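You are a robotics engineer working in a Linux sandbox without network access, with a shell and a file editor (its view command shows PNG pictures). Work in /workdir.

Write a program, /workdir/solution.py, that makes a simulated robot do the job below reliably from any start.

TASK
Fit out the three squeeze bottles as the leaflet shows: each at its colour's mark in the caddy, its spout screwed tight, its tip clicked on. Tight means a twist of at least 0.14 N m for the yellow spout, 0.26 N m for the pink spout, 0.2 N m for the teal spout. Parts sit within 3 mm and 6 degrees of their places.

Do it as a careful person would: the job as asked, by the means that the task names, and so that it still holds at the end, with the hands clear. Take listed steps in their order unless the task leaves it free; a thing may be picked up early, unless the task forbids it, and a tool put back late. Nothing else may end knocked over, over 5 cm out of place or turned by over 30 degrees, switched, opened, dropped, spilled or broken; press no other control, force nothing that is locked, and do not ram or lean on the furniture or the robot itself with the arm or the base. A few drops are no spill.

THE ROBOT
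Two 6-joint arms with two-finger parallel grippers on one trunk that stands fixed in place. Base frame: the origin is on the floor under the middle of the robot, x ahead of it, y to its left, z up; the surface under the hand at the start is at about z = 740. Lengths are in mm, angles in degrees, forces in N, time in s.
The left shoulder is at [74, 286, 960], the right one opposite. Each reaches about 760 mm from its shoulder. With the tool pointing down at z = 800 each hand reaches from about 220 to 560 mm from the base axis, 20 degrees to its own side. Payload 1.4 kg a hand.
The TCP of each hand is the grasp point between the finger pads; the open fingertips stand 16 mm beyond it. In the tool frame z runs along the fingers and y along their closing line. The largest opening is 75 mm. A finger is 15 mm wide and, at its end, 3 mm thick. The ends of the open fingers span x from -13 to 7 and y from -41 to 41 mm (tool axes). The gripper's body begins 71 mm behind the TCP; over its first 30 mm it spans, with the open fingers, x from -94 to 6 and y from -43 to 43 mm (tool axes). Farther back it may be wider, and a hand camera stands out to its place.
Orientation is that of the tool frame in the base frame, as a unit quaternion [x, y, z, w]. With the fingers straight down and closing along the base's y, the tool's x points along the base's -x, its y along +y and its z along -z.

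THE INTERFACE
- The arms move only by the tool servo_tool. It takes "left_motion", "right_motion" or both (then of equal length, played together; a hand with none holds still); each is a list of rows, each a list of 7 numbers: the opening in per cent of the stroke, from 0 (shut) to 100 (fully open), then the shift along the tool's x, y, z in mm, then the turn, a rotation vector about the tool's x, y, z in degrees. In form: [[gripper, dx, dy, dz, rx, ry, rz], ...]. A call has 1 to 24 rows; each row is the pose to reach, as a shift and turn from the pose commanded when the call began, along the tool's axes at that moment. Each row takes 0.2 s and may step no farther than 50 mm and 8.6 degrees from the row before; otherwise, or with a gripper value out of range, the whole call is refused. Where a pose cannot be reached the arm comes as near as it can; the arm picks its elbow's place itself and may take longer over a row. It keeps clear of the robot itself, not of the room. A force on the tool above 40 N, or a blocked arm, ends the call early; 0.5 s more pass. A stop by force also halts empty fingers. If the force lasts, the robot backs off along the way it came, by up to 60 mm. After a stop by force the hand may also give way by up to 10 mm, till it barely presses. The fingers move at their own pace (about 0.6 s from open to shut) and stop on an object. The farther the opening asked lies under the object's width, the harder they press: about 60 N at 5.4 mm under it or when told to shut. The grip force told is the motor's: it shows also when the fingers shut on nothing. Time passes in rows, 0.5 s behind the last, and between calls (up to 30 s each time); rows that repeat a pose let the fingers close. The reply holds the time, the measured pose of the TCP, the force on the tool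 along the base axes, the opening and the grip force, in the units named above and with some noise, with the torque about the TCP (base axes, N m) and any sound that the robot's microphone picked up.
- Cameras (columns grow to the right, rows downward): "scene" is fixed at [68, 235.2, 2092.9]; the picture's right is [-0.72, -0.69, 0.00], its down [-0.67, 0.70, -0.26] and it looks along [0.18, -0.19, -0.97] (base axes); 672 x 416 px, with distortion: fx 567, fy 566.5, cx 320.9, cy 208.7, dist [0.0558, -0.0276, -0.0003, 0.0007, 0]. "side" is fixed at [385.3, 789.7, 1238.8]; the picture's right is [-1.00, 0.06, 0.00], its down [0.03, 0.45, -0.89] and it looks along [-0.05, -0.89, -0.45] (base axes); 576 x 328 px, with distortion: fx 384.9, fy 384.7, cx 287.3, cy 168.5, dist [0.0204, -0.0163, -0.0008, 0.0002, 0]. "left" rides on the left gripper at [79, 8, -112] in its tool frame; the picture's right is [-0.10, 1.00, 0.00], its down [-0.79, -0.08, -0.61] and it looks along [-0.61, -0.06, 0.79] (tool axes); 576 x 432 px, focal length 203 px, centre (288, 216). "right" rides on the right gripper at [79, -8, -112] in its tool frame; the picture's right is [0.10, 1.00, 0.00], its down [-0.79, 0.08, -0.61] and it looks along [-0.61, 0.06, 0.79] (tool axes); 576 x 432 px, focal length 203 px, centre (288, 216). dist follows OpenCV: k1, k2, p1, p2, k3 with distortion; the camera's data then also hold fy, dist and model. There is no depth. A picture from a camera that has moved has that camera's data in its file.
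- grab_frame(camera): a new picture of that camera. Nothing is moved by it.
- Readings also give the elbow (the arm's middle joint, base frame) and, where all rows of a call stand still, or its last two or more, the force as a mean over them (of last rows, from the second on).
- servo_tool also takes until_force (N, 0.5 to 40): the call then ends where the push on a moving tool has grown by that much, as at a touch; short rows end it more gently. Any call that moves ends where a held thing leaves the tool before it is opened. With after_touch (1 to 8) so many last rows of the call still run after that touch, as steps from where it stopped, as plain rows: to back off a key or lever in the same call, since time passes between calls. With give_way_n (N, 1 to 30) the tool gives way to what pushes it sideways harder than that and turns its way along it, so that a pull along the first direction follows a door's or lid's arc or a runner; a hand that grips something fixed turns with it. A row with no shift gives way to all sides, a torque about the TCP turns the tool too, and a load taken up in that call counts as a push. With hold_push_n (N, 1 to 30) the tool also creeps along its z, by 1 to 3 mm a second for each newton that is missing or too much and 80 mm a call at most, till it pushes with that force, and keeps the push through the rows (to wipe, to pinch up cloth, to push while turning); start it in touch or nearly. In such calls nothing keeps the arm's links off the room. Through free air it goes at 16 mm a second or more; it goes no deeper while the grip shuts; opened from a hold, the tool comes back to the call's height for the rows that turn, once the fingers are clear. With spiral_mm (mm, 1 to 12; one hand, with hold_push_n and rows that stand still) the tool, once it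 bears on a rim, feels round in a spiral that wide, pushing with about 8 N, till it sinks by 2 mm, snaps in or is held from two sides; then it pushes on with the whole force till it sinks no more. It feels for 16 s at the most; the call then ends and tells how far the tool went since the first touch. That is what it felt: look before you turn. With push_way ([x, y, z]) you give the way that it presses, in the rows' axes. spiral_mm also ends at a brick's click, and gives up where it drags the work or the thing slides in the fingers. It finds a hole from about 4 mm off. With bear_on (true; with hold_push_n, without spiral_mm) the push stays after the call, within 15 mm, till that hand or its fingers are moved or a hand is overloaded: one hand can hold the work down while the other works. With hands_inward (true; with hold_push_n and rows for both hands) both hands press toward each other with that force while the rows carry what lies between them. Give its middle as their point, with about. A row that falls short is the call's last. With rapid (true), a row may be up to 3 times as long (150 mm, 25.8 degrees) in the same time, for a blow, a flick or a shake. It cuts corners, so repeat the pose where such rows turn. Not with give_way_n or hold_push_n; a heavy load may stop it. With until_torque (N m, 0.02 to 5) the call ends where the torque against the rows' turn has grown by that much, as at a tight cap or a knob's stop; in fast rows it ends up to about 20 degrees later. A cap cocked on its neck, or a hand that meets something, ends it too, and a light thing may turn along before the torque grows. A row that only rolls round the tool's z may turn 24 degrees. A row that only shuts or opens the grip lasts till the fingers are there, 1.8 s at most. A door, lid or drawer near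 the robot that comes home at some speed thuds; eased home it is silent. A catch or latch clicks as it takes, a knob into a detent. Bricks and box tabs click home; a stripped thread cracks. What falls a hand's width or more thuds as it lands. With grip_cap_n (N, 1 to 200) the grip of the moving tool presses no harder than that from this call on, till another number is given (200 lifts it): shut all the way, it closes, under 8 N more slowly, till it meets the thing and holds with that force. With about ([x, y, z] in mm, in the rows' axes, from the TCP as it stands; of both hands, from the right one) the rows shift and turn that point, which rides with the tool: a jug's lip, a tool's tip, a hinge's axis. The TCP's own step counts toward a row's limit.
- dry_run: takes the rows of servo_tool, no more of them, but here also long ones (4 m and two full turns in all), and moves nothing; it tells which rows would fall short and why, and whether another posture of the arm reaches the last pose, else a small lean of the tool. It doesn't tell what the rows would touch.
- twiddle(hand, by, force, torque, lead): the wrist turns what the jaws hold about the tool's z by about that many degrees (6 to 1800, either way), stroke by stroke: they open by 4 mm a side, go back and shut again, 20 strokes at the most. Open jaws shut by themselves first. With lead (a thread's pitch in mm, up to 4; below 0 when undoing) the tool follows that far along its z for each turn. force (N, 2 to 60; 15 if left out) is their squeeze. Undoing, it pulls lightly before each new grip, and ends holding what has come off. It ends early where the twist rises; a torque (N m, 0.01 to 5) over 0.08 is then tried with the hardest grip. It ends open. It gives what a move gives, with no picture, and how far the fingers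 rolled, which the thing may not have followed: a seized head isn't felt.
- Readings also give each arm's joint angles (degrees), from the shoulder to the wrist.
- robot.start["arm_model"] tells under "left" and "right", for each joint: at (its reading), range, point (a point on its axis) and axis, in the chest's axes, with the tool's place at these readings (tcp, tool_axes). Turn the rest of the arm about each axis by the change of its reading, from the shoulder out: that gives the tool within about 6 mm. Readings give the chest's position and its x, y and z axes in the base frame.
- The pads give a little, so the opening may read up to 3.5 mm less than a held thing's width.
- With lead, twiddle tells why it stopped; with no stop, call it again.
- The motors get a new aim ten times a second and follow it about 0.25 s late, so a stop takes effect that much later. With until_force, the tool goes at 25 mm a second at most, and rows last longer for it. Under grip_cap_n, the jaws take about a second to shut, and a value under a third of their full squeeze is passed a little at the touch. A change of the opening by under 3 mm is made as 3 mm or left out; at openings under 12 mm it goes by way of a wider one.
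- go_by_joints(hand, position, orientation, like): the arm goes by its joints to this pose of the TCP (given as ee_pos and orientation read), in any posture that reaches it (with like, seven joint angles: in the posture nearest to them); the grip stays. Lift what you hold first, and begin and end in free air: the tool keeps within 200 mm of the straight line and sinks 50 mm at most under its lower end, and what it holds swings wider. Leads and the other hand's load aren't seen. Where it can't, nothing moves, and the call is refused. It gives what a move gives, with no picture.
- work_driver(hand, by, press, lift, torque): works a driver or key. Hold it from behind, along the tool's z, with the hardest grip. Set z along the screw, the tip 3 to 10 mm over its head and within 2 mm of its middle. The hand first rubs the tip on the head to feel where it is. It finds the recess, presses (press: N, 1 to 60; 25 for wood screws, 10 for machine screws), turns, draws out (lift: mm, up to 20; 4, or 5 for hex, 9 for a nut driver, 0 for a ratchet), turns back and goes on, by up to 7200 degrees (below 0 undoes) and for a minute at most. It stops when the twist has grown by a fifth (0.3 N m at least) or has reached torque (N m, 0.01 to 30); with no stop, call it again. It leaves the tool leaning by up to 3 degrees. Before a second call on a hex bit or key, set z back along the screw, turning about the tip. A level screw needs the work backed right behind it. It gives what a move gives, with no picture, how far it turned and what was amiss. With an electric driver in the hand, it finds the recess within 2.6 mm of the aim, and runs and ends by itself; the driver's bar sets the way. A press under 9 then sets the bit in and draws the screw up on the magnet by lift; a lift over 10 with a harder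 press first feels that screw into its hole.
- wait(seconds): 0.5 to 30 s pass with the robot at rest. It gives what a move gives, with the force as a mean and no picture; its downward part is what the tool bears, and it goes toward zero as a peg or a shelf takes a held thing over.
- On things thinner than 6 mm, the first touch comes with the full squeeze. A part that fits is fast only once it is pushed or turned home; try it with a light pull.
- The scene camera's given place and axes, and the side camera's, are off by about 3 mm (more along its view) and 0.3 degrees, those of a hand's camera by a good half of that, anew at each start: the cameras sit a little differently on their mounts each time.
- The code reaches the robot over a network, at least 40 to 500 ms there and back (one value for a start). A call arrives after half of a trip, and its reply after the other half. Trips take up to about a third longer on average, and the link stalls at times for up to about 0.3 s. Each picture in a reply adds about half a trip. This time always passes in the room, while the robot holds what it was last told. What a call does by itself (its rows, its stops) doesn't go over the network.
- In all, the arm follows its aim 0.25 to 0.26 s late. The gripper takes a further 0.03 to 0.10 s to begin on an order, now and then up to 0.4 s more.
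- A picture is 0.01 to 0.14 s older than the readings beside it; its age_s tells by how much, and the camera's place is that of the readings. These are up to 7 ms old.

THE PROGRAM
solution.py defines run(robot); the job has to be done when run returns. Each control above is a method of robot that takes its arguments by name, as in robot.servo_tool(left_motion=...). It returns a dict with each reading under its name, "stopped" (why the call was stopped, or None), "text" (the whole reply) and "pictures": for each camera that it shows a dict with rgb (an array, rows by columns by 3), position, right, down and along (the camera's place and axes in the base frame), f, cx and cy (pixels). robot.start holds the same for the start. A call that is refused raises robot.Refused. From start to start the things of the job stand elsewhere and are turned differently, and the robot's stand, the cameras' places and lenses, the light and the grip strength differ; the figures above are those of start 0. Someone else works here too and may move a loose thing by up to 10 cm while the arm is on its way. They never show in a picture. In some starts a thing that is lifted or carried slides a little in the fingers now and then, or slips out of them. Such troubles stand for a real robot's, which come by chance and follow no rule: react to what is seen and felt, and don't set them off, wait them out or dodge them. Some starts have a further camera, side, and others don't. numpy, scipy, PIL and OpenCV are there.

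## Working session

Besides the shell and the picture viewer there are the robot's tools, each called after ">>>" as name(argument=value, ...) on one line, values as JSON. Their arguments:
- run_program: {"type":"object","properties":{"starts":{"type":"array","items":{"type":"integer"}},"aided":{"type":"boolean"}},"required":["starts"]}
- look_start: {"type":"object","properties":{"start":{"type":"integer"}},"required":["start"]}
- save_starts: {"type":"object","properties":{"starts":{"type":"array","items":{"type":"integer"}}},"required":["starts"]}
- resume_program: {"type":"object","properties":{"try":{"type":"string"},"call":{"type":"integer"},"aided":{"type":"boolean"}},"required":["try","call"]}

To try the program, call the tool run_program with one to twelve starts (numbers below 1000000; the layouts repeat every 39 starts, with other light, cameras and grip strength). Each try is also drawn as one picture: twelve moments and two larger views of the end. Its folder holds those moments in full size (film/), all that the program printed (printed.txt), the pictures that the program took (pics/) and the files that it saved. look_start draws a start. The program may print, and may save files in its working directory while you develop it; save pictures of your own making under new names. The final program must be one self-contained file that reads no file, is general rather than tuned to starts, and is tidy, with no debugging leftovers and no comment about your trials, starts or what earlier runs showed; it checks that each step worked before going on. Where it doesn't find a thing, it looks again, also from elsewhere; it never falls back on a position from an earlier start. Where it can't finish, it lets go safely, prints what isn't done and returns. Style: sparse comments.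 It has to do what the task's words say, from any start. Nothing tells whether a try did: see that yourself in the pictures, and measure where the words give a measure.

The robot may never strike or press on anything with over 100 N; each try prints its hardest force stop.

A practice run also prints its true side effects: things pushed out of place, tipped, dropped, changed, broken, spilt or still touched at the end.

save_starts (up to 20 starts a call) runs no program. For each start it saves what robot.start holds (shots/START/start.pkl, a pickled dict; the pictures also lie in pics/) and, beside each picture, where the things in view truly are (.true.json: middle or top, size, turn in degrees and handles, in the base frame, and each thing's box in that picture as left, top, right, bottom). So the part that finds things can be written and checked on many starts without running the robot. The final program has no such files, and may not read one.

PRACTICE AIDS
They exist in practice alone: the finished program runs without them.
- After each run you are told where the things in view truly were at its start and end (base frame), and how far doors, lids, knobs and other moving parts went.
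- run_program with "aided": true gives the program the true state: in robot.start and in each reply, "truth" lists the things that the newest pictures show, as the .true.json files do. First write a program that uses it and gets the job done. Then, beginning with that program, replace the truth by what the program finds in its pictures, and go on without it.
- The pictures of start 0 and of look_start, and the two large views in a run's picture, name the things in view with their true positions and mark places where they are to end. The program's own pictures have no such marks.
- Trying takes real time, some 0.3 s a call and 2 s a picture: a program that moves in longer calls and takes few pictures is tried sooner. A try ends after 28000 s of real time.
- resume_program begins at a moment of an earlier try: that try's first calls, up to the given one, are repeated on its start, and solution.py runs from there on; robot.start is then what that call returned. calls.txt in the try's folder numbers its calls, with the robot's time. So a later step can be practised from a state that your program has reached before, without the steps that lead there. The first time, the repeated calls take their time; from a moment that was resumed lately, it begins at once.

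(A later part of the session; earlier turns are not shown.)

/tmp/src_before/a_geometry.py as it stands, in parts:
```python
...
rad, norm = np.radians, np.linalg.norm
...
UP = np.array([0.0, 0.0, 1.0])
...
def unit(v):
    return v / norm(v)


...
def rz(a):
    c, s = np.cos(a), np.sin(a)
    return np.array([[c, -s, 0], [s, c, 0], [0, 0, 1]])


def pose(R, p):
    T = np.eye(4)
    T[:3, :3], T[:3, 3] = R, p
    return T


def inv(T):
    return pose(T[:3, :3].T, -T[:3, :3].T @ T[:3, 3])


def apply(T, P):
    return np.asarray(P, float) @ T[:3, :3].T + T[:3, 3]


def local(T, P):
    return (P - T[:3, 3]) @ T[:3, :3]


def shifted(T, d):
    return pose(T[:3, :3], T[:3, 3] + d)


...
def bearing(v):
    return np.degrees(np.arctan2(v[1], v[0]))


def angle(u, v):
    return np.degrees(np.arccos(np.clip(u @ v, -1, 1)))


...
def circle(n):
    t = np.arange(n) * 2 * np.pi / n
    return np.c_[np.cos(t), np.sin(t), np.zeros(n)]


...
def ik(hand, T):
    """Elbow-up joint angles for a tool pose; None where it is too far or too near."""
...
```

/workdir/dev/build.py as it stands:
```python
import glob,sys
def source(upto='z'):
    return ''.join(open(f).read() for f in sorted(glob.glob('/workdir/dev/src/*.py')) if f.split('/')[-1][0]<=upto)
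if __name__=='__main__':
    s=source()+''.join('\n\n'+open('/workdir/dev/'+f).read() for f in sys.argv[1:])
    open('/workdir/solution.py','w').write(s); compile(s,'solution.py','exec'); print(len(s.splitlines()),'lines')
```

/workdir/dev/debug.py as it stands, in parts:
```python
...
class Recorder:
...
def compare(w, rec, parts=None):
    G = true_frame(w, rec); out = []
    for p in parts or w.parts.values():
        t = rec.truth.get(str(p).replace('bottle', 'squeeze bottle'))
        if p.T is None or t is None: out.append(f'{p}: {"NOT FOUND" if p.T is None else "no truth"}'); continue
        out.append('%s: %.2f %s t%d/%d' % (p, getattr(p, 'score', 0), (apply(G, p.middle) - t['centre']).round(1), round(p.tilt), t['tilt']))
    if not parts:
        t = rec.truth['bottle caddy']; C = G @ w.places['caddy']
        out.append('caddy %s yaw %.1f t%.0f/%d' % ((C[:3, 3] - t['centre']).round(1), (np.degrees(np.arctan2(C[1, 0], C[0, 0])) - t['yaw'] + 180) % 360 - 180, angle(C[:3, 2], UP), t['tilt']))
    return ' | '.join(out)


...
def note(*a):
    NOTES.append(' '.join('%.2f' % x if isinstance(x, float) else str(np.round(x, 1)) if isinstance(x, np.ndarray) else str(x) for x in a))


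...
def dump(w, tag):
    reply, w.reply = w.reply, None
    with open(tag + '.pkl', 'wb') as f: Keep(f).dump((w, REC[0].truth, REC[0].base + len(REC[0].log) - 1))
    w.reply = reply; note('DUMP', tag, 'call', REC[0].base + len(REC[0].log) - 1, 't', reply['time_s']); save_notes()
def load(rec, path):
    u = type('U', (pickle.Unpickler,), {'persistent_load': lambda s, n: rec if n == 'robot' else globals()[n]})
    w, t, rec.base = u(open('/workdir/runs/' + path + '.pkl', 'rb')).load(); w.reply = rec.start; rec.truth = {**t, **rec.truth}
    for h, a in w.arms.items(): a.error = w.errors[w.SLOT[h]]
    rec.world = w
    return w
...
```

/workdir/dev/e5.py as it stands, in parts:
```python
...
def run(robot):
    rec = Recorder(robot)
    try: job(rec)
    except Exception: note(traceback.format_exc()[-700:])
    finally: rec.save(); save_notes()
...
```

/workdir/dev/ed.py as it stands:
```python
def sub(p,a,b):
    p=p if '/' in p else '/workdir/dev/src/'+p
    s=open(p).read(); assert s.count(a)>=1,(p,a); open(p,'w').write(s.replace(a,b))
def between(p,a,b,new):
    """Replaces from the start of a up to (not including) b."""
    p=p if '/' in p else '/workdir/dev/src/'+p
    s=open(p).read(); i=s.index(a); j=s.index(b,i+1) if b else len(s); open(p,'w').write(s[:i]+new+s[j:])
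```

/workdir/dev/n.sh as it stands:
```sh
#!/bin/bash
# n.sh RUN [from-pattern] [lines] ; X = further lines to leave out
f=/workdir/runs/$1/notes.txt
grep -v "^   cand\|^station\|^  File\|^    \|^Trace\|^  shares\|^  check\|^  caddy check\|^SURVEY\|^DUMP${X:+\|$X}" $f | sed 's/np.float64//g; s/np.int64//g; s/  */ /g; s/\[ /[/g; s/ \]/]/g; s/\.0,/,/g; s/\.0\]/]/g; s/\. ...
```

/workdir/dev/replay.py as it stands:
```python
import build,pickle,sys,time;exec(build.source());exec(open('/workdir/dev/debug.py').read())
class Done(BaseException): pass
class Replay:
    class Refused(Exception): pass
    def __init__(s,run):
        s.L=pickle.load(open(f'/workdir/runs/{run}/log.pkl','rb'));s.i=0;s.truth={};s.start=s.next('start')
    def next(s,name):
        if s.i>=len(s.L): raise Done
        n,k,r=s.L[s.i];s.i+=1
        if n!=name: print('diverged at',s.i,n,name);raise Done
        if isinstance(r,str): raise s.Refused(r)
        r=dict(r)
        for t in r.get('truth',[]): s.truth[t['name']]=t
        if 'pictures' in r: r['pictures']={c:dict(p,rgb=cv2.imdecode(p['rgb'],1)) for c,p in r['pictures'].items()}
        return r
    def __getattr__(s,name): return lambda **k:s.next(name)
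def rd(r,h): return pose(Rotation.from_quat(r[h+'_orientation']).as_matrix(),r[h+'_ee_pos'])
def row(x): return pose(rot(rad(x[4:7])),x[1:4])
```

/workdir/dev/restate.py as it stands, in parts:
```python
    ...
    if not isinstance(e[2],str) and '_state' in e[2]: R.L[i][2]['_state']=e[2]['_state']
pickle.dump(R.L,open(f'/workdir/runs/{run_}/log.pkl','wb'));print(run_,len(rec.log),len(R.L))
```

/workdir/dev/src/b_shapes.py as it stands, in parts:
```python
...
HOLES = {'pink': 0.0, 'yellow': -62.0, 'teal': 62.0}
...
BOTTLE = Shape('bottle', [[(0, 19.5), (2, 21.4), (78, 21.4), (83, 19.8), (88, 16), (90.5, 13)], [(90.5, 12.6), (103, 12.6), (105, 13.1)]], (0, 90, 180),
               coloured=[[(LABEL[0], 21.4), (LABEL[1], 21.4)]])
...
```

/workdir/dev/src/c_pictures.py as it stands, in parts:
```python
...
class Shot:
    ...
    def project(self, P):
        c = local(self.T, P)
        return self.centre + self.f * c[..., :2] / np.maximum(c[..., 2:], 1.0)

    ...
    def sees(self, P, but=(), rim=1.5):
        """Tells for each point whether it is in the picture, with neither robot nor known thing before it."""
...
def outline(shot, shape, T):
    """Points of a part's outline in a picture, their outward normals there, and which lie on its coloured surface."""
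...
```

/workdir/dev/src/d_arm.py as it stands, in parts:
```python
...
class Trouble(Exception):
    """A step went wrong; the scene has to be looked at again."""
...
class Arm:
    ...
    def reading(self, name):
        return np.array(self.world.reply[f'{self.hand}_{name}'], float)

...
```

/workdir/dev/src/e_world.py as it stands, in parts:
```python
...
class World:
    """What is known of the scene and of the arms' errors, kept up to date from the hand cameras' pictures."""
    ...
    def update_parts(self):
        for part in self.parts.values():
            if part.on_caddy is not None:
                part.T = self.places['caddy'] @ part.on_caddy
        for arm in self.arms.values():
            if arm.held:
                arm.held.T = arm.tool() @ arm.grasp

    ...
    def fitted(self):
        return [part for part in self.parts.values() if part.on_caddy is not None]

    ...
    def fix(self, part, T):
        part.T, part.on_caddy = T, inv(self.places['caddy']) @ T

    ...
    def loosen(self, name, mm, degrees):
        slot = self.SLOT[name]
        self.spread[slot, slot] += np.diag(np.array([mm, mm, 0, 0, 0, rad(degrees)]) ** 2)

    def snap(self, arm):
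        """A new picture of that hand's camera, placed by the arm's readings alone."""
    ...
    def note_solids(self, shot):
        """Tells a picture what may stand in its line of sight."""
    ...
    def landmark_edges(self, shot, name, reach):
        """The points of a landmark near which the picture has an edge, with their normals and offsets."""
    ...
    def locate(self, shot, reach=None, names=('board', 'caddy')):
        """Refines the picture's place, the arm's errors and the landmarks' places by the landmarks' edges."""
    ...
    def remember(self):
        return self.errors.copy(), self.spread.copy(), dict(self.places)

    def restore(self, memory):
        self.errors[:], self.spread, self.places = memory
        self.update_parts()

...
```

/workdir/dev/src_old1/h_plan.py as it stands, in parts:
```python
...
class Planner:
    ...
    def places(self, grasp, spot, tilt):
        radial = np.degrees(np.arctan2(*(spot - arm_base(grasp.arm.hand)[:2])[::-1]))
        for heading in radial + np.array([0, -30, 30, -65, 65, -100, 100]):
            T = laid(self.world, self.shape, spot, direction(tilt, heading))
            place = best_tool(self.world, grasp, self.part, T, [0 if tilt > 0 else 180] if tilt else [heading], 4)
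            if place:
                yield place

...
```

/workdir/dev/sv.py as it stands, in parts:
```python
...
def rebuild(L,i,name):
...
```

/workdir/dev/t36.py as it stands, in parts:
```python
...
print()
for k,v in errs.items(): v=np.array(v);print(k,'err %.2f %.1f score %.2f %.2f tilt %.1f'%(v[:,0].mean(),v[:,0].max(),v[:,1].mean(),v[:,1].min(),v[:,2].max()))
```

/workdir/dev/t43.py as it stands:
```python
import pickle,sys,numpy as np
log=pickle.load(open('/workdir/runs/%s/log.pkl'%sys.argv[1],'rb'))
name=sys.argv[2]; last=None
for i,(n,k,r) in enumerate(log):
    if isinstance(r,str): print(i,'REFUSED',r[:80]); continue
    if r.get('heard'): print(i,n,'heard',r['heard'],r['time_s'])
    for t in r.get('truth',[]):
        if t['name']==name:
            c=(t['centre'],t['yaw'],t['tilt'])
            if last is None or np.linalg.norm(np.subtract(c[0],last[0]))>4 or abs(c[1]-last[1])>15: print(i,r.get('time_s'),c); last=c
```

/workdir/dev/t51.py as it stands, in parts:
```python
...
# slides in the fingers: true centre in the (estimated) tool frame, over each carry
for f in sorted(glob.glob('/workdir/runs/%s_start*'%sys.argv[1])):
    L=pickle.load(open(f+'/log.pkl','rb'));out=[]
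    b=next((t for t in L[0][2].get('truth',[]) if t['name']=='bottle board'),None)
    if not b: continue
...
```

```bash
cd /workdir/dev; python t43.py 028_start11 "teal squeeze bottle" | head -40; python t43.py 028_start11 "bottle caddy" | head; X="^held\|^loose" W=200 ./n.sh 028_start11 "^MOVE teal bottle\|^MOVE tbottle" 24
```

```text
0 0.0 ([305.0, 195.0, 801.0], 127.0, 0)
289 565.4 ([310.0, 193.0, 831.0], 127.0, 1)
291 571.2 ([419.0, -73.0, 853.0], 108.0, 0)
294 574.6 ([423.0, -71.0, 848.0], 107.0, 2)
295 576.0 ([426.0, -72.0, 845.0], 107.0, 2)
296 577.4 ([423.0, -68.0, 841.0], 105.0, 3)
301 583.2 ([422.0, -67.0, 837.0], 109.0, 3)
302 584.4 ([424.0, -70.0, 844.0], 109.0, 2)
304 586.8 ([422.0, -68.0, 837.0], 109.0, 3)
305 589.4 ([430.0, -76.0, 823.0], 105.0, 12)
307 593.3 ([427.0, -73.0, 828.0], 105.0, 13)
309 595.6 ([417.0, -65.0, 837.0], 103.0, 6)
317 606.1 ([421.0, -65.0, 839.0], 104.0, 5)
318 607.5 ([430.0, -74.0, 844.0], 104.0, 3)
319 609.2 ([424.0, -67.0, 841.0], 103.0, 5)
320 610.4 ([428.0, -71.0, 843.0], 103.0, 4)
321 611.6 ([425.0, -67.0, 841.0], 102.0, 5)
323 613.3 ([429.0, -71.0, 843.0], 102.0, 4)
327 618.5 ([425.0, -68.0, 841.0], 102.0, 4)
330 625.2 ([427.0, -70.0, 849.0], 102.0, 5)
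332 627.1 ([427.0, -67.0, 839.0], 104.0, 4)
340 637.3 ([428.0, -61.0, 839.0], 105.0, 5)
341 638.7 ([432.0, -66.0, 841.0], 106.0, 3)
342 640.1 ([429.0, -63.0, 840.0], 106.0, 4)
351 652.5 ([433.0, -68.0, 840.0], 105.0, 10)
352 654.6 ([434.0, -69.0, 850.0], 105.0, 10)
354 656.7 ([425.0, -62.0, 839.0], 103.0, 7)
357 660.4 ([425.0, -64.0, 843.0], 104.0, 7)
359 661.9 ([429.0, -67.0, 845.0], 104.0, 6)
360 663.5 ([425.0, -63.0, 842.0], 103.0, 7)
361 664.7 ([428.0, -66.0, 845.0], 103.0, 6)
364 669.2 ([426.0, -64.0, 839.0], 103.0, 7)
365 672.2 ([438.0, -75.0, 841.0], 101.0, 21)
366 674.2 ([437.0, -74.0, 850.0], 101.0, 23)
368 676.5 ([422.0, -63.0, 846.0], 100.0, 28)
375 684.5 ([422.0, -59.0, 844.0], 100.0, 29)
380 691.5 ([422.0, -61.0, 834.0], 100.0, 30)
381 694.0 ([429.0, -71.0, 823.0], 100.0, 27)
383 697.8 ([430.0, -72.0, 842.0], 100.0, 27)
385 699.9 ([415.0, -56.0, 838.0], 99.0, 30)
0 0.0 ([400.0, -40.0, 767.0], -90.0, 0)
110 252.8 ([394.0, -43.0, 787.0], -90.0, 9)
111 255.6 ([380.0, -46.0, 767.0], -65.0, 0)
193 413.3 ([380.0, -47.0, 790.0], -63.0, 3)
194 416.2 ([369.0, -52.0, 789.0], -21.0, 3)
196 418.2 ([368.0, -53.0, 770.0], -22.0, 3)
200 424.4 ([369.0, -49.0, 767.0], -22.0, 0)
305 589.4 ([366.0, -46.0, 767.0], -22.0, 0)
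307 593.3 ([363.0, -42.0, 770.0], -22.0, 3)
309 595.6 ([356.0, -35.0, 767.0], -21.0, 0)
MOVE tbottle last left 20 [0 0 4] [304 192 819] l20 > [423 -75 827] l20 cost 1.87 call 277 true [305, 195, 801] y127 t0
gripped tbottle 0.89 41.90 20.8
 off 10.96 2.98 2.10
 off 4.86 1.07 0.25
 off 0.30 1.65 0.26
 dipped 15.91 [11.6 -12.1]
put tbottle slant 0 left 15.91 [11.6 -12.1] true [430, -76, 823] y105 t12 true [468, -216, 756] y119 t90
 off 15.67 8.76 5.15
 off 9.87 1.62 1.10
 off 2.50 1.49 0.41
 dipped 30.58 [4 -4.9]
put tbottle slant 0 left 30.58 [4 -4.9] true [427, -70, 839] y102 t5 true [468, -216, 756] y119 t90
 off 8.70 1.67 2.40
 off 4.45 0.73 1.34
 off 3.92 0.54 0.40
 dipped 30.55 [9 -8.9]
put tbottle slant 0 left 30.55 [9 -8.9] true [433, -68, 840] y105 t10 true [468, -216, 756] y119 t90
 off 9.70 2.65 0.23
 off 1.52 0.35 0.66
 dipped 30.36 [19.6 -20.6]
put tbottle slant 0 left 30.36 [19.6 -20.6] true [438, -75, 841] y101 t21 true [468, -215, 756] y119 t90
 off 25.56 5.38 1.53
 off 3.12 0.69 0.27
 dipped 16.82 [11.1 -16.5]
put tbottle slant 0 left 16.82 [11.1 -16.5] true [430, -71, 823] y100 t27 true [468, -215, 756] y119 t90
```

```bash
cd /workdir/dev; cat > t55.py <<'E'
import sys
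from replay import *
run_,a,b=sys.argv[1],int(sys.argv[2]),int(sys.argv[3])
R=Replay(run_);rec=Recorder(R);rec.keep=lambda n,k,r:rec.log.append(0);rec.truth=R.truth
stage_mark=lambda *a:None;save_notes=lambda:None;snapshot=lambda *a:''
_f=Arm.follow
def f(s,path,rest=3,learn=True,press=0.0):
    j0=s.joints;_f(s,path,rest,learn,press)
    if R.i>b: raise Done
    if R.i>a:
        fmt=lambda v:' '.join('%5.2f'%x for x in np.degrees(v)[:4])
        print(R.i-1,s.hand[0],sys._getframe(1).f_code.co_name[:6].ljust(6),'ask',fmt(path[-1]-j0),'| over',fmt(s.joints-path[-1]),'| lag+',fmt(s.lag[1]),'lag-',fmt(s.lag[-1]),s.reading('wrist_force').round().astype(int))
Arm.follow=f
try: run(rec)
except Done: pass
E
python t55.py 028_start11 284 312
```

```text
Trouble: the right arm was stopped
284 l settle ask  0.00  0.00  0.00 -0.47 | over  0.16 -0.10  0.11 -0.41 | lag+  0.32  1.08  0.26  1.62 lag- -0.52 -0.85 -1.92 -0.07 [0 0 0]
285 l settle ask  0.00  0.00  0.00  0.26 | over  0.08 -0.03 -0.05  0.37 | lag+  0.32  1.08  0.26  1.49 lag- -0.52 -0.85 -1.92 -0.07 [0 0 0]
286 l line   ask -0.85  2.62  0.46 -3.45 | over  0.04  0.29 -0.12  0.45 | lag+  0.32  0.98  0.30  1.49 lag- -0.53 -0.85 -1.92 -0.23 [0 1 2]
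287 l settle ask  0.00  0.00  0.00 -0.44 | over  0.22 -0.04  0.02 -0.04 | lag+  0.32  0.98  0.30  1.49 lag- -0.53 -0.85 -1.92 -0.22 [ 0  1 -1]
289 l line   ask  0.08 -4.01 -2.94  6.95 | over  0.02  0.10 -0.65  0.07 | lag+  0.32  0.98  0.30  1.47 lag- -0.53 -0.89 -1.69 -0.22 [ 1  0 -3]
292 l pass_t ask -22.07 52.29 -82.67 30.59 | over -0.63 -1.02  0.94 -0.34 | lag+  0.32  1.34  0.30  1.58 lag- -0.31 -0.89 -2.02 -0.22 [-3  4 -2]
294 l line   ask  0.85 -0.73  3.76 -4.45 | over -0.20  5.59 -11.59 10.29 | lag+  0.39  1.34  2.25  1.58 lag- -0.31 -2.85 -2.02 -1.75 [-4  5 -1]
295 l settle ask  0.00  0.00  0.00 -1.41 | over -0.20 -0.10  0.81 -0.11 | lag+  0.39  1.34  2.25  1.58 lag- -0.31 -2.85 -2.02 -1.71 [ 4 -2  1]
296 l settle ask  0.00  0.00  0.00 -0.52 | over -0.11  0.19  0.41  1.01 | lag+  0.39  1.34  2.25  1.58 lag- -0.31 -2.85 -2.02 -1.75 [ 2 -1  0]
297 l settle ask  0.00 -0.53  0.00 -1.28 | over -0.01  0.53  0.77  0.13 | lag+  0.39  1.34  2.25  1.58 lag- -0.31 -3.00 -2.02 -1.75 [ 2 -1  0]
298 l settle ask  0.00 -0.90  0.00 -0.69 | over -0.02  0.27  0.20  0.62 | lag+  0.39  1.34  2.25  1.58 lag- -0.31 -3.00 -2.02 -1.75 [ 2 -3  0]
299 l settle ask  0.00  0.00  0.00 -0.82 | over -0.02  0.13  0.20  0.90 | lag+  0.39  1.34  2.25  1.58 lag- -0.31 -3.00 -2.02 -1.75 [ 2 -2  0]
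301 l line   ask  0.42 -4.23  7.51 -6.63 | over -0.45  4.13 -6.73  6.47 | lag+  0.54  1.34  2.25  1.58 lag- -0.31 -3.00 -2.02 -1.75 [0 0 0]
302 l settle ask  0.00 -0.80  0.00 -1.22 | over  0.05 -0.40  0.68  0.29 | lag+  0.54  1.34  2.25  1.58 lag- -0.31 -2.86 -2.02 -1.75 [ 4 -5  0]
diverged at 304 grab_frame servo_tool[ WARN:0@15.837] global loadsave.cpp:1063 imwrite_ Unsupported depth image for selected encoder is fallbacked to CV_8U.
```

```bash
cd /workdir/dev; cat > t56.py <<'E'
from sv import *
L=pickle.load(open(f'/workdir/runs/{sys.argv[1]}/log.pkl','rb'));a,b=int(sys.argv[2]),int(sys.argv[3]);h=sys.argv[4]
aim=rd(L[0][2],h)
for i,(n,k,r) in enumerate(L):
    if isinstance(r,str) or i>b: continue
    if n=='go_by_joints' and k['hand']==h: aim=pose(Rotation.from_quat(k['orientation']).as_matrix(),k['position'])
    if h+'_motion' in k:
        aim=aim@row(np.array(k[h+'_motion'][-1]))
        if i>=a:
            f=lambda T:' '.join('%6.1f'%x for x in np.degrees(ik(h,T))[:4]) if ik(h,T) is not None else 'None'
            print(i,len(k[h+'_motion']),'aim',f(aim),'| is',f(rd(r,h)),'|',aim[:3,3].round().astype(int),rd(r,h)[:3,3].round().astype(int),r[h+'_wrist_force'])
E
python t56.py 028_start11 290 312 left
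```

```text
291 24 aim  -47.7   53.3  -37.3  -35.5 | is  -47.7   51.2  -34.5  -37.6 | [420 -79 867] [419 -80 873] [-4.2, 4.1, -1.0]
292 3 aim  -47.7   53.3  -37.3  -35.5 | is  -47.8   51.2  -34.7  -37.3 | [420 -79 867] [418 -80 873] [-2.7, 4.0, -1.7]
294 6 aim  -46.4   58.5  -45.9  -29.4 | is  -46.9   55.8  -42.3  -31.8 | [427 -75 861] [425 -76 867] [-4.1, 4.7, -1.4]
295 4 aim  -46.8   56.3  -43.2  -32.7 | is  -47.1   55.7  -41.5  -33.3 | [430 -81 868] [426 -79 865] [3.6, -1.5, 1.4]
296 4 aim  -47.0   56.2  -42.4  -31.1 | is  -47.2   55.9  -41.0  -32.8 | [423 -74 864] [423 -76 861] [1.5, -0.8, -0.3]
297 3 aim  -47.1   56.4  -42.0  -33.4 | is  -47.2   55.9  -40.3  -33.9 | [428 -80 862] [425 -77 858] [2.1, -1.3, 0.1]
298 3 aim  -47.1   54.1  -41.2  -33.1 | is  -47.2   55.3  -40.1  -34.0 | [427 -79 878] [425 -77 863] [2.0, -2.7, -0.4]
299 4 aim  -47.2   55.7  -41.0  -33.2 | is  -47.2   55.4  -39.9  -33.9 | [426 -76 863] [424 -76 860] [2.2, -2.1, -0.2]
301 4 aim  -47.2   55.9  -40.8  -33.1 | is  -47.3   55.3  -39.1  -34.1 | [423 -77 861] [422 -75 858] [0.1, 0.2, -0.5]
302 3 aim  -47.2   53.6  -40.0  -34.6 | is  -47.2   54.1  -38.4  -35.0 | [428 -81 878] [424 -77 865] [4.1, -4.7, 0.2]
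304 7 aim  -47.2   57.4  -39.4  -34.2 | is  -47.3   55.0  -38.1  -35.1 | [420 -73 841] [422 -76 856] [-3.7, 3.5, 2.6]
305 10 aim  -47.2   57.7  -33.3  -40.2 | is  -47.4   54.8  -33.7  -42.5 | [417 -70 812] [429 -84 841] [0.7, -0.7, 5.1]
306 5 aim  -47.3   55.5  -34.7  -41.6 | is  -47.4   54.6  -33.7  -42.6 | [429 -84 839] [430 -84 842] [-1.1, 1.8, 1.0]
307 8 aim  -47.3   53.1  -39.6  -36.7 | is  -47.3   54.4  -34.9  -40.3 | [432 -87 882] [428 -82 849] [0.8, 0.5, -4.3]
309 7 aim  -46.5   41.5  -14.2  -57.6 | is  -47.0   42.5  -13.8  -56.8 | [426 -74 869] [419 -71 858] [2.4, -4.0, 0.3]
310 4 aim  -46.9   43.1  -14.9  -58.5 | is  -47.1   42.7  -14.1  -56.8 | [428 -78 861] [420 -72 857] [0.1, -0.4, 1.4]
311 4 aim  -47.0   43.3  -15.1  -58.5 | is  -47.2   42.6  -14.0  -56.9 | [428 -79 860] [419 -72 857] [-0.9, 1.2, -0.1]
312 4 aim  -47.2   43.2  -15.0  -58.9 | is  -47.3   42.6  -14.0  -56.9 | [430 -79 861] [419 -72 857] [-1.7, 1.8, 1.2]
```

```bash
cd /workdir/dev; sed -i "s/'\/workdir\/runs\/%s_start\*'%sys.argv\[1\]/'\/workdir\/runs\/%s*'%sys.argv[1]/" t51.py; python t51.py 028 | cut -c1-300; X="^loose" W=200 ./n.sh 028_start11 "^MOVE teal bottle\|^MOVE tbottle" 12; cat hv.py | head -30
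```

```text
/028_start0 399:ts [-1  4  0] | 749:tt [-3  4  2]
/028_start1 82:pb [ 1  3 -2]
028_start10 101:tt [-1 -2  3]
028_start11 217:pb [1 0 5] | 367:tb [ 2  0 -6]
028_start15 
028_start24 601:tt [-4  0  2]
028_start34 356:ys [ 0 -1 -4] | 753:yt [ 0 -3  4]
/028_start4 39:ys [-2 -2  3] | 235:ps [-2  3  2] | 258:ps [ 1 -5  0] | 397:ts [-1  2 -3] | 679:pt [-2 -2  2] | 770:tt [-1 -3  1]
/028_start5 149:pb [ 4 -1 -1] | 607:pt [1 2 2]
/028_start6 37:ps [-3  3  1] | 215:ps [ 1 -5 -2] | 258:ys [ 1  5 -1] | 276:ys [ 1  4 -2] | 335:ts [ 2 -3  1] | 737:yt [0 5 1] | 759:yt [-2  3  1] | 810:tt [-3  2  0] | 881:pt [-2  4  0]
/028_start8 128:pb [ 2  1 -2] | 723:tt [-1  4  2]
/028_start9 67:tt [ 3 -3  0] | 112:pb [3 1 0] | 171:tb [5 0 2] | 283:ys [-5  3 -1] | 302:ys [-3  0  2] | 386:ts [ 3 -3  1] | 657:pt [0 4 1] | 709:yt [-2 -2  2]
MOVE tbottle last left 20 [0 0 4] [304 192 819] l20 > [423 -75 827] l20 cost 1.87 call 277 true [305, 195, 801] y127 t0
gripped tbottle 0.89 41.90 20.8
held tbottle 0.91 0.91 [-0.6 -0.1 -0.5] [-0.2 1.1 0.1]
held tbottle 0.98 0.98 [0.5 -0.3 0.2] [0.1 -3.6 -0]
 off 10.96 2.98 2.10
held tbottle 0.99 0.99 [0 -0.2 -0] [0.2 -0.1 -0.1]
 off 4.86 1.07 0.25
held tbottle 0.99 0.99 [0 -0.2 0] [0.1 -0 -0]
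 off 0.30 1.65 0.26
 dipped 15.91 [11.6 -12.1]
put tbottle slant 0 left 15.91 [11.6 -12.1] true [430, -76, 823] y105 t12 true [468, -216, 756] y119 t90
held tbottle 0.97 0.97 [-1.2 0.1 -1.5] [0.1 11.6 -0]
 off 15.67 8.76 5.15
"""held views: hv.py RUN:call:name ... (first picture at or before call)"""
from sv import *
ims=[];LL={}
for a in sys.argv[1:]:
    run,i,name=a.split(':');i=int(i);run=run if '_' in run else f'026_start{run}'
    L=LL.setdefault(run,None) or pickle.load(open(f'/workdir/runs/{run}/log.pkl','rb'));LL[run]=L
    while L[i][0]!='grab_frame': i-=1
    name={'y':'yellow','p':'pink','t':'teal'}[name[0]]+' '+{'t':'tip','s':'spout','b':'bottle'}[name[1]]
    s,parts,st=rebuild(L,i,name);p=parts[name]
    T0=L[i-1][2]['_state']['parts'][name]
    im=np.hstack([tile(s,[],p.middle,24,240),tile(s,[(p,p.T)],p.middle,24,240)])
    cv2.putText(im,f'{a} t{p.tilt:.0f} was {angle(T0[:3,2],UP):.0f}',(3,14),0,.5,(0,255,0));ims.append(im)
while len(ims)%3: ims.append(0*ims[0])
cv2.imwrite('/workdir/v1.png',np.vstack([np.hstack(ims[i:i+3]) for i in range(0,len(ims),3)]))
```

```bash
cd /workdir/dev; cat > t57.py <<'E'
from sv import *
# believed against true places of a part and the caddy, at each picture
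run_,a,b,name=sys.argv[1],int(sys.argv[2]),int(sys.argv[3]),sys.argv[4]
L=pickle.load(open(f'/workdir/runs/{run_}/log.pkl','rb'));bd=next(t for t in L[0][2]['truth'] if t['name']=='bottle board');tr={}
for i,(n,k,r) in enumerate(L[:b]):
    if isinstance(r,str): continue
    tr.update({t['name']:t for t in r.get('truth',[])})
    if i<a or n!='grab_frame': continue
    st=r['_state'];B=st['places']['board'];G=pose(rz(rad(bd['yaw'])),bd['centre']);G=G if G[:3,0]@B[:3,0]>0 else G@pose(rz(np.pi),[0,0,0]);G=G@inv(B)
    T=st['parts'].get(name);t=tr[name.replace('bottle','squeeze bottle')];C=G@st['places']['caddy'];c=tr['bottle caddy']
    print(i,k['camera'][0],'part err',T is not None and (apply(G@T,UP*globals()[name.split()[1].upper()].length/2)-t['centre']).round(1),'tilt %.1f/%d'%(angle(T[:3,2],UP) if T is not None else -1,t['tilt']),'caddy err',(C[:3,3]-c['centre']).round(1),'yaw %.1f'%((bearing(C[:3,0])-c['yaw']+90)%180-90),'tilt %.1f'%angle(C[:3,2],UP))
E
python t57.py 028_start11 275 335 "teal bottle"; python - <<'E'
import sys;sys.path.insert(0,'/workdir/dev')
from sv import *
L=pickle.load(open('/workdir/runs/028_start11/log.pkl','rb'));ims=[]
for i in (293,303):
    s,parts,st=rebuild(L,i,'teal bottle');im=s.rgb[...,::-1].clip(0,255).astype(np.uint8).copy()
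    im=cv2.resize(im,None,fx=1.3,fy=1.3)
    for nm in('caddy','board'):
        P=apply(st['places'][nm],World.LANDMARKS[nm][0][0])
        for q in s.project(P[s.sees(P,but=(nm,))]): cv2.circle(im,tuple(((q+.5)*1.3-.5).round().astype(int)),1,(0,255,0),-1)
    p=parts['teal bottle']
    for q in s.project(outline(s,BOTTLE,p.T)[0]): cv2.circle(im,tuple(((q+.5)*1.3-.5).round().astype(int)),1,(0,0,255),-1)
    ims.append(im)
cv2.imwrite('/workdir/v1.png',np.hstack(ims))
E
```

```text
276 l part err [-0.9  1.1  0.7] tilt 0.2/0 caddy err [-0.7 -0.3 -0.5] yaw -0.2 tilt 0.0
279 l part err [-0.6  0.4  0. ] tilt 0.1/0 caddy err [-0.7 -0.2 -0.5] yaw -0.2 tilt 0.0
281 l part err [ 0.5 -0.5  0.1] tilt 0.0/0 caddy err [-0.7 -0.1 -0.5] yaw -0.2 tilt 0.0
283 l part err [ 0.1 -0.4  0.1] tilt 0.1/0 caddy err [-0.7 -0.1 -0.5] yaw -0.2 tilt 0.0
290 l part err [ 0.1 -0.4 -0.8] tilt 0.5/1 caddy err [-0.7 -0.  -0.5] yaw -0.2 tilt 0.0
293 l part err [-0.2 -1.6 -1.1] tilt 3.0/0 caddy err [-0.6  0.1 -0.5] yaw -0.1 tilt 0.0
300 l part err [ 0.  -2.3 -0.4] tilt 1.1/3 caddy err [-0.6  0.1 -0.5] yaw -0.1 tilt 0.0
303 l part err [ 0.  -1.2  0.2] tilt 1.7/2 caddy err [-0.6  0.2 -0.5] yaw -0.1 tilt 0.0
308 l part err [-0.2 -1.   0.5] tilt 8.8/13 caddy err [ 3.3 -2.9 -3.5] yaw 0.8 tilt 0.0
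315 l part err [-0.7 -1.8  0.6] tilt 1.7/6 caddy err [10.3 -9.8 -0.5] yaw -0.2 tilt 0.0
322 l part err [-0.8 -1.9  1.2] tilt 1.5/5 caddy err [10.3 -8.8 -0.5] yaw -0.2 tilt 0.0
331 l part err [-1.2 -2.5  1.5] tilt 1.7/5 caddy err [10.3 -6.2 -0.5] yaw 0.5 tilt 0.0
```

View /workdir/v1.png

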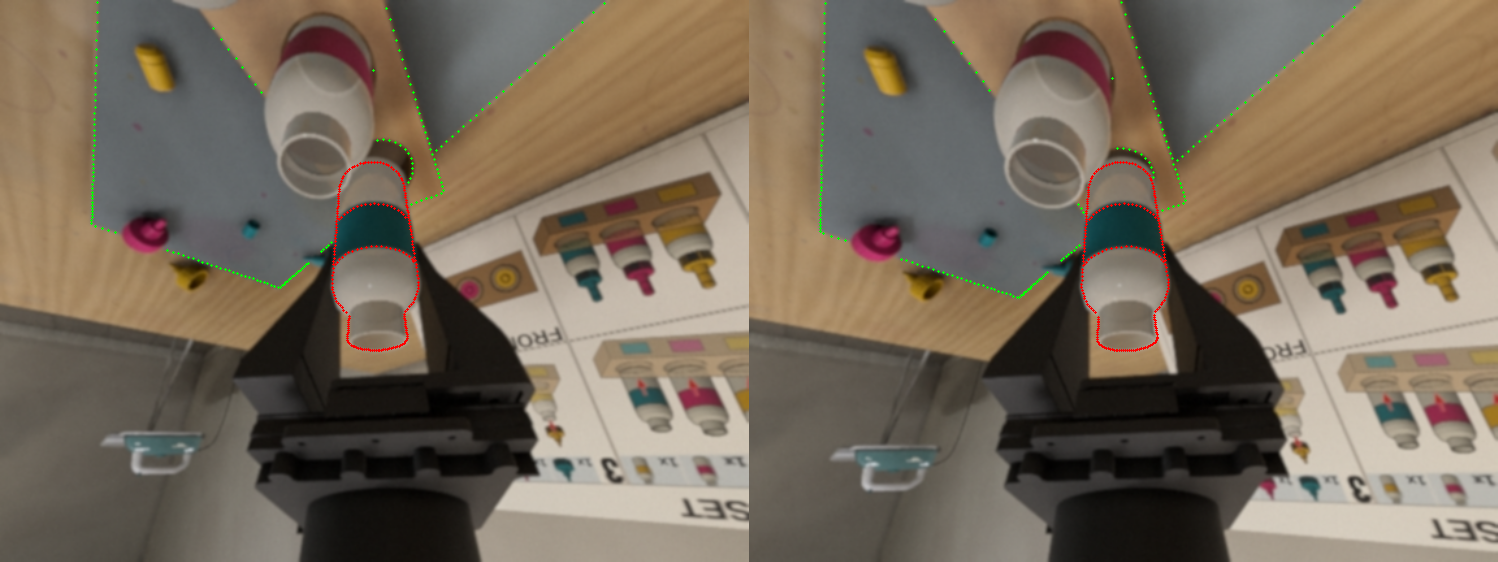

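```bash
cd /workdir/dev; cat > t58.py <<'E'
from sv import *
import glob
from multiprocessing import Pool
def one(f):
    L=pickle.load(open(f+'/log.pkl','rb'));bd=next(t for t in L[0][2]['truth'] if t['name']=='bottle board');tr={};out=[];last=None
    for i,(n,k,r) in enumerate(L):
        if isinstance(r,str): continue
        tr.update({t['name']:t for t in r.get('truth',[])})
        if n!='grab_frame' or '_state' not in r: continue
        st=r['_state']
        if st['shot'] is None or st['shot'] is last or last is not None and np.allclose(st['shot'],last) or st['places']['caddy'] is None: continue
        last=st['shot'];B=st['places']['board'];G=pose(rz(rad(bd['yaw'])),bd['centre']);G=G if G[:3,0]@B[:3,0]>0 else G@pose(rz(np.pi),[0,0,0]);G=G@inv(B)
        C=G@st['places']['caddy'];c=tr['bottle caddy'];err=norm((C[:3,3]-c['centre'])[:2])+abs((bearing(C[:3,0])-c['yaw']+90)%180-90)
        s,parts,st=rebuild(L,i,'');w=World.__new__(World);w.places=dict(st['places'])
        w.landmark_edges(s,'caddy',2);w.landmark_edges(s,'board',2)
        nfit=sum(p.shape is BOTTLE and abs(p.T[2,3]-757)<2 and p.tilt<3 for p in parts.values())
        out.append((f[-7:],i,err,*s.found['caddy'],*s.found['board'],nfit,unit(local(st['places']['caddy'],s.eye))[2],norm(s.eye-C[:3,3])))
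    return out
with Pool(2) as p: R=sum(p.map(one,sorted(glob.glob('/workdir/runs/028_*')+['/workdir/runs/027_start15','/workdir/runs/027_start24'])),[])
pickle.dump(R,open('t58.pkl','wb'))
E
python t58.py; cat > t59.py <<'E'
import pickle,numpy as np
R=pickle.load(open('t58.pkl','rb'));A=np.array([r[1:] for r in R],float)
ok=(A[:,3]>50)&(A[:,7]>.35)
for lo,hi in (0,2.5),(2.5,4),(4,7),(7,12),(12,200):
    m=ok&(A[:,1]>=lo)&(A[:,1]<hi);print(lo,hi,m.sum(),m.any() and np.percentile(A[m,2]/A[m,3],[1,5,25,50,75,95]).round(2))
import itertools
for k,g in itertools.groupby([r for r in R if r[2]>5],key=lambda r:r[0]): print(k,' '.join('%d:%.0f(%d/%d)'%r[1:5] for r in list(g)[:14]))
E
python t59.py
```

```text
0 2.5 1066 [0.4  0.49 0.64 0.72 0.81 0.9 ]
2.5 4 78 [0.49 0.51 0.62 0.74 0.85 0.91]
4 7 13 [0.39 0.42 0.49 0.58 0.63 0.68]
7 12 19 [0.19 0.22 0.29 0.5  0.57 0.63]
12 200 0 False
start15 351:8(5/27) 352:7(52/85) 354:7(3/12) 355:7(58/85) 358:7(16/26) 365:8(10/55) 366:8(4/27) 369:9(24/85) 376:9(21/69) 377:9(22/85) 380:9(6/25) 387:9(14/61) 388:9(6/25) 391:9(20/85)
start24 408:67(0/21) 415:73(0/0)
_start0 353:6(10/19) 427:5(23/41)
_start1 340:7(32/43)
start11 308:5(15/42) 315:14(0/38) 322:14(0/45) 331:12(8/48) 338:12(21/44) 344:12(17/42) 353:13(11/40) 358:13(15/43) 367:11(8/40) 374:11(18/42) 384:11(11/41) 391:11(17/42) 393:11(10/44) 403:11(10/41)
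start15 261:6(20/36) 317:8(5/13) 318:7(55/85) 321:7(18/34) 324:7(44/85) 326:7(44/81)
_start4 280:5(16/28)
_start5 340:6(28/44) 341:6(54/83) 344:6(35/73) 348:6(0/0) 350:6(0/0) 360:6(0/0)
_start6 240:9(9/20) 313:8(27/40) 314:8(5/32) 317:8(38/64) 322:9(34/49) 324:9(18/44) 331:9(33/53) 335:9(47/87) 338:9(43/95) 341:9(53/87)
_start8 370:7(27/42) 371:7(0/2)
_start9 368:5(19/33) 369:6(23/30)
```

```bash
cd /workdir/dev; cat > p3.py <<'E'
from ed import *
between('e_world.py','    def restore','    def find_board','''    def restore(self, memory):
        self.errors[:], self.spread, self.places = (each.copy() for each in memory)
        self.update_parts()

    def follow_caddy(self, shot):
        """Tries whether the caddy has been pushed a little, and keeps the place that the picture bears out best."""
        start = self.remember()
        best = 1.3 * shot.found['caddy'][0] + 8, start, shot.T, shot.found
        for shift in [*circle(6) * 8, *circle(8) * 17]:
            self.restore(start)
            self.places['caddy'] = shifted(self.places['caddy'], shift)
            self.loosen('caddy', 4, 3)
            found, seen = self.locate(shot, reach=6).found['caddy']
            if found > max(best[0], 0.55 * seen):
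                best = found, self.remember(), shot.T, shot.found
        _, memory, shot.T, shot.found = best
        self.restore(memory)
        self.note_solids(shot)
        if memory is not start: note('caddy followed', self.places['caddy'][:3, 3] - start[2]['caddy'][:3, 3], shot.found['caddy'])

    def look(self, arm, **options):
        """A new picture, placed by the landmarks in it."""
        before = self.remember()
        shot = self.locate(self.snap(arm), **options)
        found, seen = shot.found.get('caddy', (0, 0))
        if seen > 30 and found < 0.55 * seen:
            self.follow_caddy(shot)
            found, seen = shot.found['caddy']
        least = 0.1 * seen if self.fitted() else 0.25 * seen - 6
        if seen > 50 and found < least and unit(local(self.places['caddy'], shot.eye))[2] > 0.35:
            note('belied', found, seen)
            self.restore(before)
            raise Trouble('the caddy is not where it was')
        return shot

''')
E
python p3.py; cat > t60.py <<'E'
from sv import *
import glob,types
from multiprocessing import Pool
R=pickle.load(open('t58.pkl','rb'))
def one(f):
    L=pickle.load(open(f+'/log.pkl','rb'));bd=next(t for t in L[0][2]['truth'] if t['name']=='bottle board');out=[]
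    todo=[r for r in R if r[0]==f[-7:] and r[4]>25 and r[3]<.62*r[4]]
    rec=types.SimpleNamespace(start=L[0][2],truth={});w=load(rec,f[14:]+'/bottle');spread=w.spread.copy();tr={};reply=None
    idx={r[1] for r in todo}
    for i,(n,k,r) in enumerate(L):
        if isinstance(r,str): continue
        tr.update({t['name']:t for t in r.get('truth',[])})
        if n!='grab_frame': reply=r
        if i not in idx or n!='grab_frame' or '_state' not in r or r['_state']['places']['caddy'] is None or r['_state']['shot'] is None: continue
        st=r['_state'];w.reply=reply;w.errors[:]=st['errors'];w.places=dict(st['places']);w.spread=spread.copy();h=k['camera']
        for a in w.arms.values(): a.held=None;a.last_way*=0
        for p in w.parts.values():
            p.T=st['parts'].get(str(p));p.on_caddy=None
            if p.T is not None and p.tilt<3 and norm((p.T[:3,3]-apply(w.places['caddy'],[HOLES[p.colour],0,0]))[:2])<5 and min(abs(p.T[2,3]-z) for z in(757,853.5,849,881,879))<1: w.fix(p,p.T)
        w.robot=types.SimpleNamespace(grab_frame=lambda camera:{'pictures':{h:dict(r['pictures'][h],rgb=cv2.imdecode(r['pictures'][h]['rgb'],1))}})
        def err():
            B=w.places['board'];G=pose(rz(rad(bd['yaw'])),bd['centre']);G=G if G[:3,0]@B[:3,0]>0 else G@pose(rz(np.pi),[0,0,0]);C=G@inv(B)@w.places['caddy'];c=tr['bottle caddy']
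            return norm((C[:3,3]-c['centre'])[:2])+abs((bearing(C[:3,0])-c['yaw']+90)%180-90)
        s=w.locate(w.snap(w.arms[h]));e0=err();f0=s.found['caddy']
        if f0[1]>30 and f0[0]<.55*f0[1]:
            t=time.process_time();w.follow_caddy(s);out.append((f[-7:],i,e0,err(),f0,s.found['caddy'],time.process_time()-t))
    return out
with Pool(2) as p: O=sum(p.map(one,sorted(glob.glob('/workdir/runs/028_*')+['/workdir/runs/027_start15'])),[])
print(len(O),np.mean([o[-1] for o in O]))
print(' | '.join('%s:%d %.0f>%.0f %d/%d>%d/%d'%(o[0][-2:],*o[1:4],*o[4],*o[5]) for o in O if abs(o[2]-o[3])>.01 or o[2]>5))
E
python t60.py
```

```text
213 0.23257733457277
15:365 8>2 15/59>41/56 | 15:369 10>2 31/84>85/100 | 15:376 9>1 27/70>53/67 | 15:377 9>2 29/85>83/105 | 15:387 9>1 15/68>47/62 | 15:391 9>2 21/84>83/105 | t0:427 5>5 22/41>22/41 | t1:467 1>2 31/60>57/91 | 10:322 5>3 15/41>42/50 | 10:448 1>6 31/63>49/69 | 10:469 1>3 29/60>49/80 | 11:315 14>14 1/38>1/38 | 11:322 14>14 0/45>0/45 | 11:331 12>12 9/48>9/48 | 11:338 12>12 22/45>22/45 | 11:344 12>12 15/43>15/43 | 11:353 12>12 12/40>12/40 | 11:358 13>13 19/44>19/44 | 11:367 11>11 8/40>8/40 | 11:374 11>11 14/42>14/42 | 11:384 11>11 9/41>9/41 | 11:391 11>11 18/44>18/44 | 11:393 11>11 16/44>16/44 | 11:403 11>11 8/41>8/41 | 11:410 11>11 19/41>19/41 | 11:416 11>11 19/42>19/42 | 11:422 11>11 16/42>16/42 | 11:432 11>11 8/40>8/40 | 11:439 11>11 18/44>18/44 | 11:628 1>1 30/55>50/80 | 11:710 5>5 23/43>23/43 | 11:727 2>2 28/55>48/79 | 11:729 2>3 18/35>33/48 | 11:741 9>9 19/44>19/44 | 11:745 9>2 25/63>48/85 | 11:750 9>1 34/85>60/107 | 11:752 8>1 33/86>67/121 | 11:754 9>9 41/82>41/82 | 15:321 8>8 20/38>20/38 | 15:324 7>1 46/85>69/84 | 24:31 1>18 22/67>65/87 | 24:388 1>3 31/57>55/87 | 24:400 2>4 32/61>54/68 | 24:402 1>4 27/58>48/67 | 34:356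 1>8 24/47>41/71 | 34:704 2>2 15/31>31/47 | t4:321 4>2 50/101>80/135 | t4:328 4>2 52/101>81/126 | t4:341 4>2 51/101>75/131 | t5:344 6>6 34/71>34/71 | t6:324 9>2 20/44>40/45 | t6:338 9>1 43/93>70/125 | t6:773 3>1 44/87>70/116 | t9:477 2>2 29/62>46/62 | t9:618 3>6 20/56>37/58
```

```bash
cd /workdir/dev; cat > p3.py <<'E'
from ed import *
sub('e_world.py','''            self.loosen('caddy', 4, 3)
            found, seen''','''            self.loosen('caddy', 4, 3)
            self.update_parts()
            self.note_solids(shot)
            self.locate(shot, reach=6)
            found, seen''')
sub('e_world.py',"self.locate(shot, reach=6).found['caddy']","self.locate(shot, reach=2).found['caddy']")
E
python p3.py; python t60.py
```

```text
213 0.4865162419859156
15:365 8>2 15/59>40/55 | 15:369 10>2 31/84>74/86 | 15:376 9>1 27/70>53/67 | 15:377 9>2 29/85>75/85 | 15:387 9>1 15/68>46/62 | 15:391 9>2 21/84>80/86 | t0:58 1>1 37/117>67/118 | t0:427 5>5 22/41>22/41 | 10:448 1>6 31/63>50/64 | 10:450 1>7 26/49>42/52 | 11:315 14>14 1/38>1/38 | 11:322 14>14 0/45>0/45 | 11:331 12>12 9/48>9/48 | 11:338 12>12 22/45>22/45 | 11:344 12>12 15/43>15/43 | 11:353 12>12 12/40>12/40 | 11:358 13>13 19/44>19/44 | 11:367 11>11 8/40>8/40 | 11:374 11>11 14/42>14/42 | 11:384 11>11 9/41>9/41 | 11:391 11>11 18/44>18/44 | 11:393 11>11 16/44>16/44 | 11:403 11>11 8/41>8/41 | 11:410 11>11 19/41>19/41 | 11:416 11>11 19/42>19/42 | 11:422 11>11 16/42>16/42 | 11:432 11>11 8/40>8/40 | 11:439 11>11 18/44>18/44 | 11:710 5>5 23/43>23/43 | 11:727 2>2 28/55>46/53 | 11:741 9>9 19/44>19/44 | 11:745 9>9 25/63>25/63 | 11:750 9>9 34/85>34/85 | 11:752 8>1 33/86>53/85 | 11:754 9>9 41/82>41/82 | 15:321 8>8 20/38>20/38 | 15:324 7>1 46/85>68/83 | 24:31 1>18 22/67>66/87 | t4:307 4>1 39/101>59/101 | t5:344 6>6 34/71>34/71 | t6:324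 9>2 20/44>40/42 | t6:338 9>9 43/93>43/93 | t9:477 2>2 29/62>49/62 | t9:618 3>6 20/56>41/58
```

```bash
cd /workdir/dev; cat > cv.py <<'E'
"""caddy views: cv.py RUN:call ..."""
from sv import *
ims=[]
for a in sys.argv[1:]:
    run,i=a.split(':');i=int(i);L=pickle.load(open(f'/workdir/runs/{run}/log.pkl','rb'))
    s,parts,st=rebuild(L,i,'');C=st['places']['caddy'];P=apply(C,World.LANDMARKS['caddy'][0][0]);P=P[s.sees(P,but=('caddy',),rim=3)];uv=s.project(P)
    c=(uv.max(0)+uv.min(0))/2;h=int(max(np.ptp(uv,axis=0).max()/2+20,50));k=330/(2*h)
    im=cv2.resize((cv2.getRectSubPix(s.rgb,(2*h,2*h),tuple(map(float,c)))[...,::-1]*1.3).clip(0,255).astype(np.uint8),(330,330),interpolation=cv2.INTER_CUBIC)
    for q in (uv-c)*k+164.5: cv2.circle(im,tuple(q.round().astype(int)),1,(0,255,0),-1)
    cv2.putText(im,a,(3,14),0,.5,(0,255,255));ims.append(im)
while len(ims)%4: ims.append(0*ims[0])
cv2.imwrite('/workdir/v1.png',np.vstack([np.hstack(ims[i:i+4]) for i in range(0,len(ims),4)]))
E
python cv.py 028_start24:31 028_start10:448 028_start9:618 028_start11:315 028_start11:338 028_start11:745 028_start6:338 028_start0:58
```

```text
(no output)
```

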